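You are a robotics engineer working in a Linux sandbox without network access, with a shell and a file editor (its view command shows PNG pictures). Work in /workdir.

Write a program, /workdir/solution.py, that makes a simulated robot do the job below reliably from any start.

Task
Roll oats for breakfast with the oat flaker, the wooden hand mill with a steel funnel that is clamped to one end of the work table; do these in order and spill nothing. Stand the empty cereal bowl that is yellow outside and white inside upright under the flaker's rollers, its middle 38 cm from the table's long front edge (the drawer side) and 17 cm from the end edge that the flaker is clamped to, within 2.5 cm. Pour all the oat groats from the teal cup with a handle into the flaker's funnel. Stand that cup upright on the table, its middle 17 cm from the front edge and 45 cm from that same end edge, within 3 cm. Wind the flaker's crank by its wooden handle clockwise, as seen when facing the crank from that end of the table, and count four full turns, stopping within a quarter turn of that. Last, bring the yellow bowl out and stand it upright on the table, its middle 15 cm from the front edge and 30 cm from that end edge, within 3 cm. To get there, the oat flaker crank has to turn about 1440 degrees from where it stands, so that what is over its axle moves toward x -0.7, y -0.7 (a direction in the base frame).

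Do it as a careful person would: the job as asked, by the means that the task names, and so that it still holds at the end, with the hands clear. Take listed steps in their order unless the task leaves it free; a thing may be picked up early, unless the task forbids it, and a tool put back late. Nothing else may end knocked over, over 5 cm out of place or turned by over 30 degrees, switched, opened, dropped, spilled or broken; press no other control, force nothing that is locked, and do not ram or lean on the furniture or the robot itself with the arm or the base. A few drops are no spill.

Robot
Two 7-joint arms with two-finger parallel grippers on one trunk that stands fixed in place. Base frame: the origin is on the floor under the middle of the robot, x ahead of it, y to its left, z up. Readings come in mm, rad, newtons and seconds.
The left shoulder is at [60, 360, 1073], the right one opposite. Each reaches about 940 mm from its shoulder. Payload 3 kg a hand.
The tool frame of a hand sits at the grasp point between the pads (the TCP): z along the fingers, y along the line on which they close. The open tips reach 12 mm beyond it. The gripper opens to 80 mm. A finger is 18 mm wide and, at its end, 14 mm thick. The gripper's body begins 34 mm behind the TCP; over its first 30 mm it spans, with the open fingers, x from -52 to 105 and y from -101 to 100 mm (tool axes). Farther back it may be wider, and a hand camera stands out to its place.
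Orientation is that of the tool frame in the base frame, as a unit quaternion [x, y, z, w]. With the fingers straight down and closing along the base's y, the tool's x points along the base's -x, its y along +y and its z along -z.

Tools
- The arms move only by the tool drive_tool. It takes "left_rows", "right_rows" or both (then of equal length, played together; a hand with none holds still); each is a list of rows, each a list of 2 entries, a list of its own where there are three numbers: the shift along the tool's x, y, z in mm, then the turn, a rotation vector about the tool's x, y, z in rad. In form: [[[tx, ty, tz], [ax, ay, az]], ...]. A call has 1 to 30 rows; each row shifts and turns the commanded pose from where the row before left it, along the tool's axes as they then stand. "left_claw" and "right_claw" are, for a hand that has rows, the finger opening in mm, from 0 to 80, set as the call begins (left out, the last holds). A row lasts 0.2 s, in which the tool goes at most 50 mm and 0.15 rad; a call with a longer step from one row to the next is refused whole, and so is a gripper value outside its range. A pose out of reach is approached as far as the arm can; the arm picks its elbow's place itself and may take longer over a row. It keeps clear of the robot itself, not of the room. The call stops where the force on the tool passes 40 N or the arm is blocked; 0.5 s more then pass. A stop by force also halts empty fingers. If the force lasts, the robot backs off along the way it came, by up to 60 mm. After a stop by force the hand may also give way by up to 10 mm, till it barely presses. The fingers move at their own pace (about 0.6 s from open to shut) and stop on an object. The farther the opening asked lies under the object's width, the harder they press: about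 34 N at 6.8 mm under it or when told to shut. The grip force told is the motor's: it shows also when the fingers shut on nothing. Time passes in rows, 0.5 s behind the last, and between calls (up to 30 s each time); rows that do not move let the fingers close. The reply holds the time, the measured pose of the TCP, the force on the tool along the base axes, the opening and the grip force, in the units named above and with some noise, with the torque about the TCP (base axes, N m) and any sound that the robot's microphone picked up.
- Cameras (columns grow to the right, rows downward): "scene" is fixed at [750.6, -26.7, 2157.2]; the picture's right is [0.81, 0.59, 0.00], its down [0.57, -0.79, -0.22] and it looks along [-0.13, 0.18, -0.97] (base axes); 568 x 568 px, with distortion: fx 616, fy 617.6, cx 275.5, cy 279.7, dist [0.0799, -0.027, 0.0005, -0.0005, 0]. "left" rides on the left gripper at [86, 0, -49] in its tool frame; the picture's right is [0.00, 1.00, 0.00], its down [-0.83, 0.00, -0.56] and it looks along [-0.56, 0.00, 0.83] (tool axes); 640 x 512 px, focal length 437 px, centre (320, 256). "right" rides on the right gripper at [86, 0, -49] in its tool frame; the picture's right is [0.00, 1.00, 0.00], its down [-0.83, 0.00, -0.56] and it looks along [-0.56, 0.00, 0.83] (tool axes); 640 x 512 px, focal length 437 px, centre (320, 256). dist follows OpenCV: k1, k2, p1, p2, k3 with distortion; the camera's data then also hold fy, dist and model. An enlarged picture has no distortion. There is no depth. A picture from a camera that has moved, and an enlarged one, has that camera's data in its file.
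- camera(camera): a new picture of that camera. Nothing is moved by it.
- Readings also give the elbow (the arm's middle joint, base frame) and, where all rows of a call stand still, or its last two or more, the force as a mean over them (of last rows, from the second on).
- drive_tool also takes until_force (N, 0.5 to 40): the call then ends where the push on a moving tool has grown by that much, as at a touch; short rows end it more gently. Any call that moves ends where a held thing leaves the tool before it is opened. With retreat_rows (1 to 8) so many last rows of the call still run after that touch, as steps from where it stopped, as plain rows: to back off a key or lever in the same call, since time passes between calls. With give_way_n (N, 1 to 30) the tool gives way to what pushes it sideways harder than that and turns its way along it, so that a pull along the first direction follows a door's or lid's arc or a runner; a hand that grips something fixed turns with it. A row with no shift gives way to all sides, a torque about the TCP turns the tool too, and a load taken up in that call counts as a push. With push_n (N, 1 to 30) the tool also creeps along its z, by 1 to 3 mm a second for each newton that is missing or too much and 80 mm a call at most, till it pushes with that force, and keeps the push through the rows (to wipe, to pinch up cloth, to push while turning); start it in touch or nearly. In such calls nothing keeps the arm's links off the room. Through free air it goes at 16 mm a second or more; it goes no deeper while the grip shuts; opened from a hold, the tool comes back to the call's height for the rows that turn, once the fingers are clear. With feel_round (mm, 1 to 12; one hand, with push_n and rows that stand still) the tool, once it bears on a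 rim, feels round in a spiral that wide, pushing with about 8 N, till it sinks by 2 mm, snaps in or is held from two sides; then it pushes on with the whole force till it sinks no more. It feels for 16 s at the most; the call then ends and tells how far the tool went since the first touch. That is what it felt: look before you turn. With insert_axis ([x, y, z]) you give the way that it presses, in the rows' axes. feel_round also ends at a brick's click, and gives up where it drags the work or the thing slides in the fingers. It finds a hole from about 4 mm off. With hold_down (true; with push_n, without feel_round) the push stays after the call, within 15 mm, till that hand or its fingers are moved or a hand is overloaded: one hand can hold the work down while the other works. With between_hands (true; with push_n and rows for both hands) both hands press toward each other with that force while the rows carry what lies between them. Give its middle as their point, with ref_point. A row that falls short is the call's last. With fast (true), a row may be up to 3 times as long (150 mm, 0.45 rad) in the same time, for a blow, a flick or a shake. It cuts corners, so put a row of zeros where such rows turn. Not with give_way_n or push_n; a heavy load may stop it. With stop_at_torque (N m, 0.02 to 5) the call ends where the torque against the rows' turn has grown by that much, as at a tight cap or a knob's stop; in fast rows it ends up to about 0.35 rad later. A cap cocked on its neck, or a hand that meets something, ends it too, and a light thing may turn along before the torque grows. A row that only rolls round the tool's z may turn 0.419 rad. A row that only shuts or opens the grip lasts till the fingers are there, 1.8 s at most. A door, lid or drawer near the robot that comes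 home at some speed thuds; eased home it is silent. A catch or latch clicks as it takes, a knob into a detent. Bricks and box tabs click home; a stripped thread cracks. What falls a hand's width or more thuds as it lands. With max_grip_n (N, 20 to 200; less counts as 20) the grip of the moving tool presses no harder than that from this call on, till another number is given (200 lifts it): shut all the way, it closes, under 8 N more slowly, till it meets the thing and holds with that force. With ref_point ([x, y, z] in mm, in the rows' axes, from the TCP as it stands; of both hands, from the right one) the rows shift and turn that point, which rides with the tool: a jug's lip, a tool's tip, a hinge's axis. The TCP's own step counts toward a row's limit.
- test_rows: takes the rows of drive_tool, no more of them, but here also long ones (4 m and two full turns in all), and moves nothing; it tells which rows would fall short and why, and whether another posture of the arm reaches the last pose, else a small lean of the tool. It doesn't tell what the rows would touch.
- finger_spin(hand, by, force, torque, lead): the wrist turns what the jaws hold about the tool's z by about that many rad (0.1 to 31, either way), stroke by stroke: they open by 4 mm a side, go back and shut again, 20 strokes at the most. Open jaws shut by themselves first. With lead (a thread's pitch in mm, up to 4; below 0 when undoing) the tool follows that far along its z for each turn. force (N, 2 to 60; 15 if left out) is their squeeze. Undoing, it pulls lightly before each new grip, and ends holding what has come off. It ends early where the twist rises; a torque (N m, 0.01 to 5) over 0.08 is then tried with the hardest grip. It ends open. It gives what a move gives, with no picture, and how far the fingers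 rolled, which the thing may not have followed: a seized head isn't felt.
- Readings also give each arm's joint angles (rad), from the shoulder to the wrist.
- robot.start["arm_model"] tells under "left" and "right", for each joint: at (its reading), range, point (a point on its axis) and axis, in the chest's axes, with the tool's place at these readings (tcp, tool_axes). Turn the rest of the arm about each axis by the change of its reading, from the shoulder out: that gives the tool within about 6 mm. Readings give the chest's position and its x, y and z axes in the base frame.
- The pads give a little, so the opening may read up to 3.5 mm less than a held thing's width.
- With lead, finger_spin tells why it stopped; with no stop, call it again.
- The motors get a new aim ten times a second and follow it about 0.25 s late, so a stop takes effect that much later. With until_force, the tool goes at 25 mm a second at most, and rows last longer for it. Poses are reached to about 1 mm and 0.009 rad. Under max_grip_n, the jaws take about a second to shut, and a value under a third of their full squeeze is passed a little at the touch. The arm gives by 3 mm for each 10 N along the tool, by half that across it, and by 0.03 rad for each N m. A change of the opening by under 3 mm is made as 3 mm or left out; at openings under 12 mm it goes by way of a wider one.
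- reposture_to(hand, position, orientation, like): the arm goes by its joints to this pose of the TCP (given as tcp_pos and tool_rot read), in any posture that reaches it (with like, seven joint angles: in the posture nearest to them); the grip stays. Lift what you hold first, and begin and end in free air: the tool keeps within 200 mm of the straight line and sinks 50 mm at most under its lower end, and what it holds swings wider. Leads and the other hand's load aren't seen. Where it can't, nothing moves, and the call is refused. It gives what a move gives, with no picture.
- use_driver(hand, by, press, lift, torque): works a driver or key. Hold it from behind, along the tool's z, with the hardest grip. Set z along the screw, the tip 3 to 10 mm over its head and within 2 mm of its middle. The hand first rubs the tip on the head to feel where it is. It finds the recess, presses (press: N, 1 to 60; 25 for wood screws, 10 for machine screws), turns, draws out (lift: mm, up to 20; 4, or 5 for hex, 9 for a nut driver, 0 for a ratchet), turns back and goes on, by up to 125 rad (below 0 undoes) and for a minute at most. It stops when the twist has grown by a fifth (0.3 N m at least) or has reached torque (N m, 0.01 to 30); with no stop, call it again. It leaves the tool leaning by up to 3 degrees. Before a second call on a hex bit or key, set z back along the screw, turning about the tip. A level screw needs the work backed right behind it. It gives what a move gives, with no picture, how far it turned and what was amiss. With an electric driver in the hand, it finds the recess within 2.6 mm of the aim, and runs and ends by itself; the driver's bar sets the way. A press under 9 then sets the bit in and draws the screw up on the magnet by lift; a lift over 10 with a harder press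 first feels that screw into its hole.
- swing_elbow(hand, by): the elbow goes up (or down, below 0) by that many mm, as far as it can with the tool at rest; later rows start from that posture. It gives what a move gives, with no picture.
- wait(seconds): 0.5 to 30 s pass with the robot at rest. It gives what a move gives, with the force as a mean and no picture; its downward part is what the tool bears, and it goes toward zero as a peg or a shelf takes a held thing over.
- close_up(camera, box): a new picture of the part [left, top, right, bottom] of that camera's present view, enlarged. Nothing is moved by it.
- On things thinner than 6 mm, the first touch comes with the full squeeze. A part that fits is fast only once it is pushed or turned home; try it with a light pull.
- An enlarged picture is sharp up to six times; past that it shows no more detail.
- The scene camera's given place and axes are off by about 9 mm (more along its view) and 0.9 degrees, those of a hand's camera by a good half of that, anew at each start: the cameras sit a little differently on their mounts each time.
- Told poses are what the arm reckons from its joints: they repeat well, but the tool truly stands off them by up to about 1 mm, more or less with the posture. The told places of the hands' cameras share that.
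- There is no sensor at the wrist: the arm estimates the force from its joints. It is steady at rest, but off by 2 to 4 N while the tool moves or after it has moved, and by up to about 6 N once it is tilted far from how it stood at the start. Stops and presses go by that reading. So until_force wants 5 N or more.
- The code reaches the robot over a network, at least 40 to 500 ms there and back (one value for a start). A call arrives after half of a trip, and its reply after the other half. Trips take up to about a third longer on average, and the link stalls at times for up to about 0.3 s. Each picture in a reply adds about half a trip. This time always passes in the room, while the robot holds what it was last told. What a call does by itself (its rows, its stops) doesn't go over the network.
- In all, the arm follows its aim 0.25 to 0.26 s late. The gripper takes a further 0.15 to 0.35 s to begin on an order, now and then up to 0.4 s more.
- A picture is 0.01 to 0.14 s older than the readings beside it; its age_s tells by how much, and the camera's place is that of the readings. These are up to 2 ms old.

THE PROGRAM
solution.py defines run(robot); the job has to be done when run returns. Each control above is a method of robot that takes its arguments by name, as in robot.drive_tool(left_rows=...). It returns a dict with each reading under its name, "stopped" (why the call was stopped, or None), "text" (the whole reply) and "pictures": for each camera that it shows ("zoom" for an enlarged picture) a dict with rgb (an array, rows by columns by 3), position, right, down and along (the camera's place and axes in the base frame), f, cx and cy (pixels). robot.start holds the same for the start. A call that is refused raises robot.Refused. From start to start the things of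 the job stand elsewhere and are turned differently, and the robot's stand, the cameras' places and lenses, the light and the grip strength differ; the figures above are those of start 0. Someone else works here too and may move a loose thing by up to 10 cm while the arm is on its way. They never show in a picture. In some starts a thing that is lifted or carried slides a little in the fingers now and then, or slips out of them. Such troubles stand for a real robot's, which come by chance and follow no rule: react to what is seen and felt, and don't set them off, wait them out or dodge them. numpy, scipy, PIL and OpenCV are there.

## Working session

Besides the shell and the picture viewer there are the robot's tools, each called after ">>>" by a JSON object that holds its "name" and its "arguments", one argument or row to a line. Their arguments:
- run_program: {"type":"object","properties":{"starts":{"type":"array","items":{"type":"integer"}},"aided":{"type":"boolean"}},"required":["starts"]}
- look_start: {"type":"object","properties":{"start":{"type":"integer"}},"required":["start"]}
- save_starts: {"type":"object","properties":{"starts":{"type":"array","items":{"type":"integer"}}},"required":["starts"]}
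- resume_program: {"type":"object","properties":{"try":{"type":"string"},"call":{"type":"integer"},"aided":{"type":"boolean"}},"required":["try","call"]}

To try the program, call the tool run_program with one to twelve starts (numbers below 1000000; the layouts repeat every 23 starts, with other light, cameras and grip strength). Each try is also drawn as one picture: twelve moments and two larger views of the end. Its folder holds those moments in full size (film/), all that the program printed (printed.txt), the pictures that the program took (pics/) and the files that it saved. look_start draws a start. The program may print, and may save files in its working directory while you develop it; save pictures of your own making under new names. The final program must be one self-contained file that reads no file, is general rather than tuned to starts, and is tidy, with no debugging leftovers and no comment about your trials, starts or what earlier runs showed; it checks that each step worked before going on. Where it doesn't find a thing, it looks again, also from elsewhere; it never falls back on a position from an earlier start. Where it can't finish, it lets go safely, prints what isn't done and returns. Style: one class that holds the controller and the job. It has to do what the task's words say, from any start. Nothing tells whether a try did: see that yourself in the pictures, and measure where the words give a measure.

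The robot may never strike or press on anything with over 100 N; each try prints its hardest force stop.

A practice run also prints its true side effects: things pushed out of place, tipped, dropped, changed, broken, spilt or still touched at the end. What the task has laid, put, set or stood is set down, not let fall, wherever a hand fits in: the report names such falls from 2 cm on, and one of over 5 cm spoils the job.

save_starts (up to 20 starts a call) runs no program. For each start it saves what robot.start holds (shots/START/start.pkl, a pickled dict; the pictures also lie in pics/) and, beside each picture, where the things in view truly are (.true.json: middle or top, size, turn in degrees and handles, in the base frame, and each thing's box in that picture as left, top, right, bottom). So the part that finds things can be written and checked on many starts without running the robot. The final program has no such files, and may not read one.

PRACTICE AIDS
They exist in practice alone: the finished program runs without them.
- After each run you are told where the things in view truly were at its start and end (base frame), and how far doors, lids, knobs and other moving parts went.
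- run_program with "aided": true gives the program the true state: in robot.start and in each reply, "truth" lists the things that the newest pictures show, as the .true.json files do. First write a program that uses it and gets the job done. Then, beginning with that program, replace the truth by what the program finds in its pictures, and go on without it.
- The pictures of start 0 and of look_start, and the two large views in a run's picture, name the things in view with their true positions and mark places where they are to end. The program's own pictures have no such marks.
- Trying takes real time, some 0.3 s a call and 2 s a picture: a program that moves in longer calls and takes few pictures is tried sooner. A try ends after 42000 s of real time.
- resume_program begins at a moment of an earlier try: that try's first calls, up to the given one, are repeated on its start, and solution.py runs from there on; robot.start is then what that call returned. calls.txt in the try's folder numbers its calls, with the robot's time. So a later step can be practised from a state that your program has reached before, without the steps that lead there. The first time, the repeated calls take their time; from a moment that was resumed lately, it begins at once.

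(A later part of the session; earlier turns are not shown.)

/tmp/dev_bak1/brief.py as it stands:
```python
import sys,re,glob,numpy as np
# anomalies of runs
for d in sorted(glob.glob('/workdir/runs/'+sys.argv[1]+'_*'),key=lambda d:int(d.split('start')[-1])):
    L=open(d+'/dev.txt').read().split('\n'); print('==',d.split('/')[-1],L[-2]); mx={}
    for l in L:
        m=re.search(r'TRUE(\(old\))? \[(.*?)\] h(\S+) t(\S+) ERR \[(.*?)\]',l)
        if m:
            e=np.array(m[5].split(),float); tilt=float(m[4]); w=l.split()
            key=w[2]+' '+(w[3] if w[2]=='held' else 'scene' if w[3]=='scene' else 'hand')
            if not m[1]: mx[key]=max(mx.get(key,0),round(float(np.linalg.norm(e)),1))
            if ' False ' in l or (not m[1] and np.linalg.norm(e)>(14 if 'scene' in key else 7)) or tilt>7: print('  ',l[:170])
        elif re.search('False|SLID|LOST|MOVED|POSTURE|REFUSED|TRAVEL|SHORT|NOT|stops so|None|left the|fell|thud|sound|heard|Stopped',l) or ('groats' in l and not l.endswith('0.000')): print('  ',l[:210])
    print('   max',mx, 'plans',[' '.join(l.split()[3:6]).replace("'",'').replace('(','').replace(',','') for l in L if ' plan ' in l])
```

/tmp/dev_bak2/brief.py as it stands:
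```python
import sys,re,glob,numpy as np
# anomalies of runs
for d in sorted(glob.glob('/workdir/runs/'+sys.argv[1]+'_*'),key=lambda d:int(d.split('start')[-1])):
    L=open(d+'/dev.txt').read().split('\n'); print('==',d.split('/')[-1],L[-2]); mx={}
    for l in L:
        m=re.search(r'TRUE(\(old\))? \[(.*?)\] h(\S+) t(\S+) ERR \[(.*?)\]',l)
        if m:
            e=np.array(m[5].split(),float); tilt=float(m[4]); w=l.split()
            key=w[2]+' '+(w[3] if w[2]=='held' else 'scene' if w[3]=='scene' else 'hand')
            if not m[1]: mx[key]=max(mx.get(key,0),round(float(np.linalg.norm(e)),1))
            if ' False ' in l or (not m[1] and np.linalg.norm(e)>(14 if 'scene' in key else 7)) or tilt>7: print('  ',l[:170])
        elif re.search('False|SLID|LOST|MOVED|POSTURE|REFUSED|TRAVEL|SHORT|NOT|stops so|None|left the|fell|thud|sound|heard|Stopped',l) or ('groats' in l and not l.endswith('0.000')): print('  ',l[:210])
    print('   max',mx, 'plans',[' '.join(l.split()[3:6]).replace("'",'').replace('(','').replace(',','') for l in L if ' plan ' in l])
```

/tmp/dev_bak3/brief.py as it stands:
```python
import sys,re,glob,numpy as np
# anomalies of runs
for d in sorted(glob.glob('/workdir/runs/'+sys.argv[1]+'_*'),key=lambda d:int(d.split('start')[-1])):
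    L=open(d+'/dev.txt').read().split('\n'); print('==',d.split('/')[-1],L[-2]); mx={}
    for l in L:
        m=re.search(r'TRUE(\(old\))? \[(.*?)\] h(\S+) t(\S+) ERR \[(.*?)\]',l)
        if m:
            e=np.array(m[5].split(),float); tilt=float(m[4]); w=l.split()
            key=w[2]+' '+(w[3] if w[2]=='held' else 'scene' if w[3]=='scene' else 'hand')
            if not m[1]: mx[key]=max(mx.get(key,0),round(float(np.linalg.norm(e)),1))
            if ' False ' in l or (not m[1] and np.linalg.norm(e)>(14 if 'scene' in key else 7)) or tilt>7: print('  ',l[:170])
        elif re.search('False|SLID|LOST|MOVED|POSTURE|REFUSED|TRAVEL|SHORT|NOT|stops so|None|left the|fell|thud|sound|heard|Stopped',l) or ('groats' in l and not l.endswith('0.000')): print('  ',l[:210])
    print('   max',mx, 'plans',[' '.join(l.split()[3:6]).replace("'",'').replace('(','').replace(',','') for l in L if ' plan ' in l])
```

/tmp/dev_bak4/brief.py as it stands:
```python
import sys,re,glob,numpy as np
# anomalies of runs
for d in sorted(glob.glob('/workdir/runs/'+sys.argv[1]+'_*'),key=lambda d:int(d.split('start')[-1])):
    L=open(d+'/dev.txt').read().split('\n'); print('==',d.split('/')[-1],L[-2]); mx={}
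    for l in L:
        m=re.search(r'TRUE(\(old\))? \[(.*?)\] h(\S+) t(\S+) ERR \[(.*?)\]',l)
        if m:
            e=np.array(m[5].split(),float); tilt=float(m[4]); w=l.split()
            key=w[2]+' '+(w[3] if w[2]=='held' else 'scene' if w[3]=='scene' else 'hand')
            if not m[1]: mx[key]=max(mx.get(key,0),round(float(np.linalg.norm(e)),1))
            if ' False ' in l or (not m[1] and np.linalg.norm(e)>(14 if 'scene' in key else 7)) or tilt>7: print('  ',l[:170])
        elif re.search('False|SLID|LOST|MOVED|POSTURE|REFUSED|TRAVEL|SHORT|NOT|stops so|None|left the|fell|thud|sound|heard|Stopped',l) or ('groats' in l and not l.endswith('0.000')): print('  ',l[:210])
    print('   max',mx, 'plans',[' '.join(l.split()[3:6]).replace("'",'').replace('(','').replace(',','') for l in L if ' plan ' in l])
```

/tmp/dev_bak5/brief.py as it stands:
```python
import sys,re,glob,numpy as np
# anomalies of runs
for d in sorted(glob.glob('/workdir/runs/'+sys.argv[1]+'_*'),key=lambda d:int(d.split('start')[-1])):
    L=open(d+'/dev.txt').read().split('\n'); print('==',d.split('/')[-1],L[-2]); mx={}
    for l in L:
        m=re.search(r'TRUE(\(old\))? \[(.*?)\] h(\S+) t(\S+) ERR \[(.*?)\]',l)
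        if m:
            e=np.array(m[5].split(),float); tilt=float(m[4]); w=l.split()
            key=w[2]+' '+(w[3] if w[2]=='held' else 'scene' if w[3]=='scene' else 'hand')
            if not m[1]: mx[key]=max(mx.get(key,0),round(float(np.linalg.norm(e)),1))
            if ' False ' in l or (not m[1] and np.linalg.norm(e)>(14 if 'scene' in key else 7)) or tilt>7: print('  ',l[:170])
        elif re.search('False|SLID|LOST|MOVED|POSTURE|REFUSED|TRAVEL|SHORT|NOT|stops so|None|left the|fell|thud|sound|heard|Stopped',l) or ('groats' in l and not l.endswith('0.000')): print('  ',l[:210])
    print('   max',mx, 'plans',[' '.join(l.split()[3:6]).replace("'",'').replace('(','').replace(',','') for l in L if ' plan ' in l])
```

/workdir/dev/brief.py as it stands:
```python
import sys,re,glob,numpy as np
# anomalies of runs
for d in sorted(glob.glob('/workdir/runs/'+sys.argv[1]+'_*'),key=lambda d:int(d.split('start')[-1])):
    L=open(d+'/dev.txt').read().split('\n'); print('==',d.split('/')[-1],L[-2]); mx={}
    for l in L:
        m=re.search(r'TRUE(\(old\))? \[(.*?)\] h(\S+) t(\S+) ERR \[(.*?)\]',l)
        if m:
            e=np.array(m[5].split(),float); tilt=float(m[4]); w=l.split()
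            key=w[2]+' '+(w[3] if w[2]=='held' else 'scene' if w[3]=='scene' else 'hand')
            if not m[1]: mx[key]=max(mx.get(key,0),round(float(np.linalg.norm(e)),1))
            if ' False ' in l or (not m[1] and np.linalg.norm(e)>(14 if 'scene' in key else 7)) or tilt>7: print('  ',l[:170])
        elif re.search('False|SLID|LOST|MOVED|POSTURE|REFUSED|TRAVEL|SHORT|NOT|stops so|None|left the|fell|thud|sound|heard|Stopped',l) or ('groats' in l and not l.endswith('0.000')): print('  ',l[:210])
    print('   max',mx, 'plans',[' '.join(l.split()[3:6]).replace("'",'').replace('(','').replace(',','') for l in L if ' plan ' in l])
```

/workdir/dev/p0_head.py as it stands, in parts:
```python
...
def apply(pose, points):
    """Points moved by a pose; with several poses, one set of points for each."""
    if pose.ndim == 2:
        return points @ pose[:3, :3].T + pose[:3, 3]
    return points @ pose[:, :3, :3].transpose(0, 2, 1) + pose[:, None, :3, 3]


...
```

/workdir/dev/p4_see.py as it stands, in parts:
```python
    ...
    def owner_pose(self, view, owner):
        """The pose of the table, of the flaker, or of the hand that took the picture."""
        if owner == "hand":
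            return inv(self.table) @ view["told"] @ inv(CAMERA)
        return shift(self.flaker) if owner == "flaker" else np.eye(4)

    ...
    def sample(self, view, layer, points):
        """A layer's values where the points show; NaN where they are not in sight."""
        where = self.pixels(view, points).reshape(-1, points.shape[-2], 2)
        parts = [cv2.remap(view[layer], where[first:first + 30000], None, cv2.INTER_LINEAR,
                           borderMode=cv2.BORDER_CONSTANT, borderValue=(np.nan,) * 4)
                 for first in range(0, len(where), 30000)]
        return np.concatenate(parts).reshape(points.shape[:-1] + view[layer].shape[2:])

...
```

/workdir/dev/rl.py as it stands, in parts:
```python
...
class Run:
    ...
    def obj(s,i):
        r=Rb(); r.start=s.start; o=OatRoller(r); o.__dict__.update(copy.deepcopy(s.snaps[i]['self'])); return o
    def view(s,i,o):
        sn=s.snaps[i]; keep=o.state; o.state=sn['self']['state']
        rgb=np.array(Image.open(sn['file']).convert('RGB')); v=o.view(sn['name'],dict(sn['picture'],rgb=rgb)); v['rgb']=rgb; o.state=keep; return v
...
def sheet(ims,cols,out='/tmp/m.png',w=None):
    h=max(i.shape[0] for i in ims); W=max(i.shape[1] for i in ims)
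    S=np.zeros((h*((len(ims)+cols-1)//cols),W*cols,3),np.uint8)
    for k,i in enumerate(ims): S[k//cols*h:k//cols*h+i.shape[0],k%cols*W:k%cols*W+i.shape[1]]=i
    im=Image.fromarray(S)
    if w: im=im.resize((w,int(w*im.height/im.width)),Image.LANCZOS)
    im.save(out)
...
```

View /tmp/m.png

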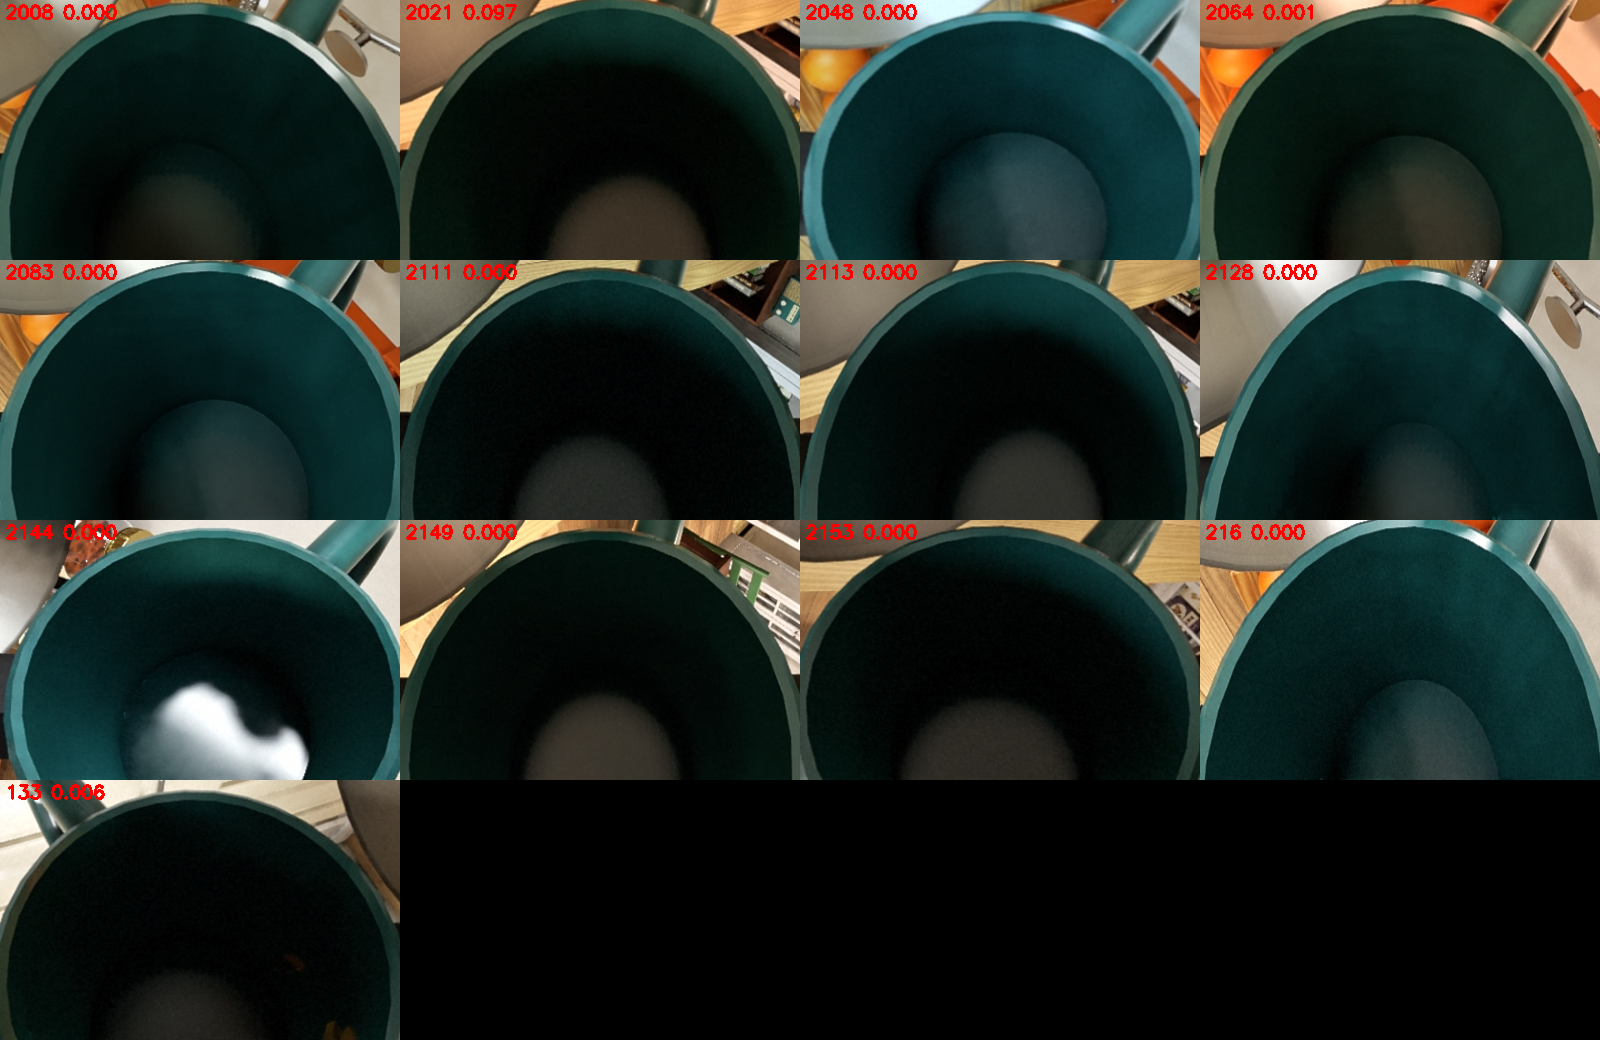

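```bash
cd /workdir && awk -F'[# ]+' '$2>=224 && $2<=267' runs/037_start2021/dev.txt | cut -c1-185; python dev/brief.py 037 | grep -v "^   max" | awk '/^==/{p=($2!="037_start2021")} p' | cut -c1-150 | head -70
```

```text
#226 t513 groats 0.134
#227 t518 tip_out False
#229 t524 held cup carried w67.3 (295.5,192.9,35.1 h29 t0.2)  TRUE [315.7 205.5  71. ] h29 t1 ERR [ 1.1  2.6 -1.3]
#229 t524 lower w67.3
   #230 t527.7 drive_tool stopped in row 16 (left hand): the force on the tool changed by as much as was asked; the commanded pose now lies on the row's line, as far along as the tool g
#230 t528 move short lower left [-4.6 -1.8 19.6] [3.0, -0.9, 1.7] w 67.3
#230 t528 release z-0.4 
#233 t531 sight left cup True 1.00 (296.8,194.7,0.0 h30 t0.0)  TRUE [315.7 207.   35. ] h29 t0 ERR [ 2.2  2.9 -0.4]
#237 t538 sight scene bowl True 0.79 (156.0,390.5,0.0 h0 t0.0)  TRUE [153.8 391.5  30. ] h-12 t0 ERR [ 2.3  2.2 -0.6]
#237 t538 sight scene cup True 1.00 (294.5,194.5,0.0 h30 t0.0)  TRUE [315.7 207.   35. ] h29 t0 ERR [-0.1  2.8 -0.4]
#237 t538 plan pour ('left', 2.98, '(440.0,170.0,0.0 h0 t0.0)') 6s
#242 t554 sight left cup True 1.00 (297.8,194.7,0.0 h32 t0.0)  TRUE [315.7 207.   35. ] h29 t0 ERR [ 2.7  3.6 -0.4]
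#244 t556 sight left cup True 1.00 (296.8,194.7,0.0 h30 t0.0)  TRUE [315.7 207.   35. ] h29 t0 ERR [ 2.2  2.9 -0.4]
#246 t560 grasp left cup True 67.4 42.1 [-0.9, -2.3, 1.4]
#249 t562 held cup lifted w67.4 (296.3,194.6,34.9 h30 t0.1)  TRUE [315.7 207.   70. ] h29 t0 ERR [ 1.7  2.9 -0.5]
#250 t562 slide 0.2 
#251 t562 held cup slide w67.4 (296.3,194.6,34.9 h30 t0.1)  TRUE [315.7 205.5  70. ] h29 t0 ERR [ 1.7  4.3 -0.5]
   #252 t565.8 drive_tool stopped in row 8 (left hand): the held thing left the tool; the commanded pose is now the measured one
#252 t566 MOVE SHORT bring_up left [ 222.9 -158.9 -236.7] [2.2, -2.6, -0.1] w 57.0
#252 t566 LOST cup (294.2,188.0,148.5 h66 t110.1)
#257 t574 sight scene bowl True 0.80 (156.0,390.5,0.0 h0 t0.0)  TRUE [153.8 391.5  30. ] h-12 t0 ERR [ 2.3  2.2 -0.6]
#257 t574 sight scene cup True 0.56 (330.5,114.5,0.0 h-114 t0.0)  TRUE [338.4 117.9  25. ] h35 t85 ERR [-16.4 -21.2   9.6]
#257 t574 plan pour None 0s
#257 t574 plan transfer ('right', 8.16, '(300.0,195.0,0.0 h60 t0.0)') 2s
#261 t583 sight right cup True 0.65 (322.5,104.0,0.0 h-100 t0.0)  TRUE [338.4 117.9  25. ] h35 t85 ERR [-18.9 -33.3   9.6]
#263 t586 sight right cup True 0.66 (312.0,94.0,0.0 h-8 t0.0)  TRUE [338.4 117.9  25. ] h35 t85 ERR [ -2.1 -23.4   9.6]
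#267 t592 sight scene bowl True 0.79 (156.0,390.0,0.0 h0 t0.0)  TRUE [153.8 391.5  30. ] h-12 t0 ERR [ 2.3  1.7 -0.6]
#267 t592 sight scene cup True 0.56 (330.5,114.5,0.0 h-8 t0.0)  TRUE [338.4 117.9  25. ] h35 t85 ERR [16.3 -2.9  9.6]
#267 t592 plan pour ('left', 3.59, '(440.0,170.0,0.0 h0 t0.0)') 6s
== 037_start216 #239 t494 end 1636s real
== 037_start2008 #240 t446 end 1493s real
   #71 t134 MOVE SHORT carry right [-2.5 -3.4 -3.4] [-1.1, -0.1, -2.1] w 67.4
   #77 t143 sight right cup True 1.00 (448.3,160.5,0.0 h101 t0.0)  TRUE [448.  182.2  35. ] h99 t0 ERR [-6.1  3.4 -0.8]
== 037_start2048 #239 t457 end 1550s real
== 037_start2064 #276 t573 end 1885s real
   #49 t88 sight right cup True 0.98 (392.5,113.5,0.0 h138 t0.0)  TRUE [396.3 137.7  35. ] h90 t0 ERR [-21.8  -7.6  -1. ]
   #53 t94 sight scene cup True 0.89 (393.5,115.5,0.0 h138 t0.0)  TRUE [396.3 137.7  35. ] h90 t0 ERR [-20.8  -5.6  -1. ]
   #86 t173 groats 0.001
   #96 t199 groats 0.002
   #106 t224 groats 0.002
== 037_start2083 #239 t443 end 1532s real
== 037_start2111 #266 t562 end 1865s real
== 037_start2113 #261 t558 end 1808s real
== 037_start2128 #244 t519 end 1723s real
== 037_start2144 #237 t541 end 1782s real
== 037_start2149 #281 t577 end 1925s real
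== 037_start2153 #263 t552 end 1788s real
   #72 t150 sight left cup True 0.96 (295.4,198.9,0.0 h60 t0.0)  TRUE [307.9 214.7  35. ] h60 t0 ERR [-1.6  7.6 -0.4]
   #94 t208 held cup carried w67.2 (439.9,164.7,33.2 h20 t0.2)  TRUE [457.9 170.9  70. ] h20 t4 ERR [ 3.8  5.7 -2.2]
```

```bash
cd /workdir && awk -F'[# ]+' '$2>=44 && $2<=66' runs/037_start2064/dev.txt | cut -c1-150; cat > /tmp/a5.py <<'EOF'
exec(open('/workdir/dev/rl.py').read())
np.set_printoptions(precision=2)
R=Run('037_start2064'); ims=[]
for i,s in enumerate(R.snaps):
    if s['by'][0]=='take' and 45<s['n']<62:
        o=R.obj(i); v=R.view(i,o); ims.append(v['rgb'])
sheet(ims,3,w=1500)
for d in sorted(glob.glob('/workdir/runs/037_*')):
    R=Run(d); out={}
    for i,s in enumerate(R.snaps):
        if s['by'][0] in('take','look_at','lower') or (s['name']=='scene' and s['by'][0]=='glances'):
            o=R.obj(i); v=R.view(i,o)
            tb=o.sample(v,'colour',np.array([[u,w,0] for u in range(30,600,20) for w in range(20,270,20)],float)); tb=tb[np.isfinite(tb).all(1)]
            tb=np.median(tb[:,[0,2]]-tb[:,1:2],0) if len(tb)>100 else [np.nan]*2
            pd=wh=[np.nan]*2
            if s['name']!='scene':
                v['raw']=np.log(cv2.GaussianBlur(v['rgb'].astype(np.float32),(0,0),1.5)+1); T=o.owner_pose(v,'hand')
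                f=lambda ys:o.sample(v,'raw',apply(T,np.array([[8,sd*(v['opening']/2+y),z] for sd in(-1,1) for y in ys for z in range(0,10,2)],float)))
                a=f((5,6,7,8)); pd=np.nanmedian(a[:,[0,2]]-a[:,1:2],0); a=f((11.5,12,12.5)); wh=np.nanmedian(a[:,[0,2]]-a[:,1:2],0)
            out.setdefault(s['name'],[]).append(np.r_[tb,pd,wh])
    for k,x in out.items(): print(d[-4:],k[0],'table/pad/white',np.nanmedian(x,0),'sd',np.nanstd(x,0))
EOF
python /tmp/a5.py 2>/dev/null | grep -E "2064|2021|2048|2008|2144|t216"
```

```text
#47 t86 sight right cup True 0.96 (394.5,114.5,0.0 h94 t0.0)  TRUE [396.3 137.7  35. ] h90 t0 ERR [-4.   1.1 -1. ]
#49 t88 sight right cup True 0.98 (392.5,113.5,0.0 h138 t0.0)  TRUE [396.3 137.7  35. ] h90 t0 ERR [-21.8  -7.6  -1. ]
#53 t94 sight scene bowl True 0.74 (156.5,376.0,0.0 h0 t0.0)  TRUE [157.3 382.3  30. ] h-1 t0 ERR [-2.  -6.1 -1.2]
#53 t94 sight scene cup True 0.89 (393.5,115.5,0.0 h138 t0.0)  TRUE [396.3 137.7  35. ] h90 t0 ERR [-20.8  -5.6  -1. ]
#53 t94 plan pour ('right', 2.98, '(455.0,161.3,0.0 h120 t0.0)') 5s
#57 t107 sight right cup True 0.96 (394.0,113.5,0.0 h94 t0.0)  TRUE [396.3 137.7  35. ] h90 t0 ERR [-4.5  0.1 -1. ]
#61 t113 sight scene bowl True 0.73 (156.5,376.0,0.0 h0 t0.0)  TRUE [157.3 382.3  30. ] h-1 t0 ERR [-2.  -6.1 -1.2]
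#61 t113 sight scene cup True 0.89 (393.5,115.0,0.0 h94 t0.0)  TRUE [396.3 137.7  35. ] h90 t0 ERR [-5.   1.6 -1. ]
#61 t113 plan pour ('right', 3.01, '(455.0,161.3,0.0 h120 t0.0)') 5s
#65 t125 sight right cup True 0.97 (393.5,113.5,0.0 h94 t0.0)  TRUE [396.3 137.7  35. ] h90 t0 ERR [-5.   0.1 -1. ]
2008 l table/pad/white [ 0.24 -0.47  0.07 -0.13  0.01 -0.03] sd [0.04 0.02 0.03 0.03 0.01 0.01]
2008 r table/pad/white [ 0.2  -0.43  0.06 -0.14 -0.01 -0.04] sd [0.02 0.03 0.02 0.03 0.01 0.01]
2008 s table/pad/white [ 0.32 -0.51   nan   nan   nan   nan] sd [0.01 0.    nan  nan  nan  nan]
2021 l table/pad/white [ 0.33 -0.54  0.34 -0.34  0.14 -0.13] sd [0.02 0.02 0.05 0.07 0.05 0.02]
2021 r table/pad/white [ 0.19 -0.44  0.11 -0.15  0.   -0.  ] sd [0.03 0.04 0.18 0.26 0.09 0.13]
2021 s table/pad/white [ 0.18 -0.43   nan   nan   nan   nan] sd [0.01 0.01  nan  nan  nan  nan]
2048 l table/pad/white [ 0.2  -0.39  0.07 -0.05  0.01 -0.01] sd [0.04 0.02 0.02 0.02 0.   0.  ]
2048 r table/pad/white [ 0.05 -0.27 -0.08  0.04 -0.11  0.02] sd [0.04 0.08 0.01 0.01 0.02 0.02]
2048 s table/pad/white [ 0.18 -0.36   nan   nan   nan   nan] sd [ 0.  0. nan nan nan nan]
2064 l table/pad/white [ 0.26 -0.49  0.08 -0.15  0.02 -0.04] sd [0.05 0.03 0.05 0.06 0.01 0.01]
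2064 r table/pad/white [ 0.42 -0.59  0.31 -0.27  0.18 -0.15] sd [0.04 0.05 0.05 0.05 0.06 0.01]
2064 s table/pad/white [ 0.24 -0.49   nan   nan   nan   nan] sd [0.01 0.    nan  nan  nan  nan]
2144 l table/pad/white [ 0.17 -0.33  0.04  0.02 -0.01  0.02] sd [0.02 0.01 0.03 0.04 0.   0.01]
2144 r table/pad/white [ 0.17 -0.35  0.03 -0.   -0.01 -0.01] sd [0.03 0.04 0.03 0.04 0.01 0.01]
2144 s table/pad/white [ 0.15 -0.36   nan   nan   nan   nan] sd [0.01 0.    nan  nan  nan  nan]
t216 l table/pad/white [ 0.18 -0.37  0.02 -0.   -0.   -0.  ] sd [0.02 0.   0.02 0.04 0.   0.  ]
t216 r table/pad/white [ 0.19 -0.4   0.05 -0.03  0.01 -0.  ] sd [0.04 0.07 0.02 0.04 0.01 0.01]
t216 s table/pad/white [ 0.22 -0.42   nan   nan   nan   nan] sd [0.01 0.    nan  nan  nan  nan]
```

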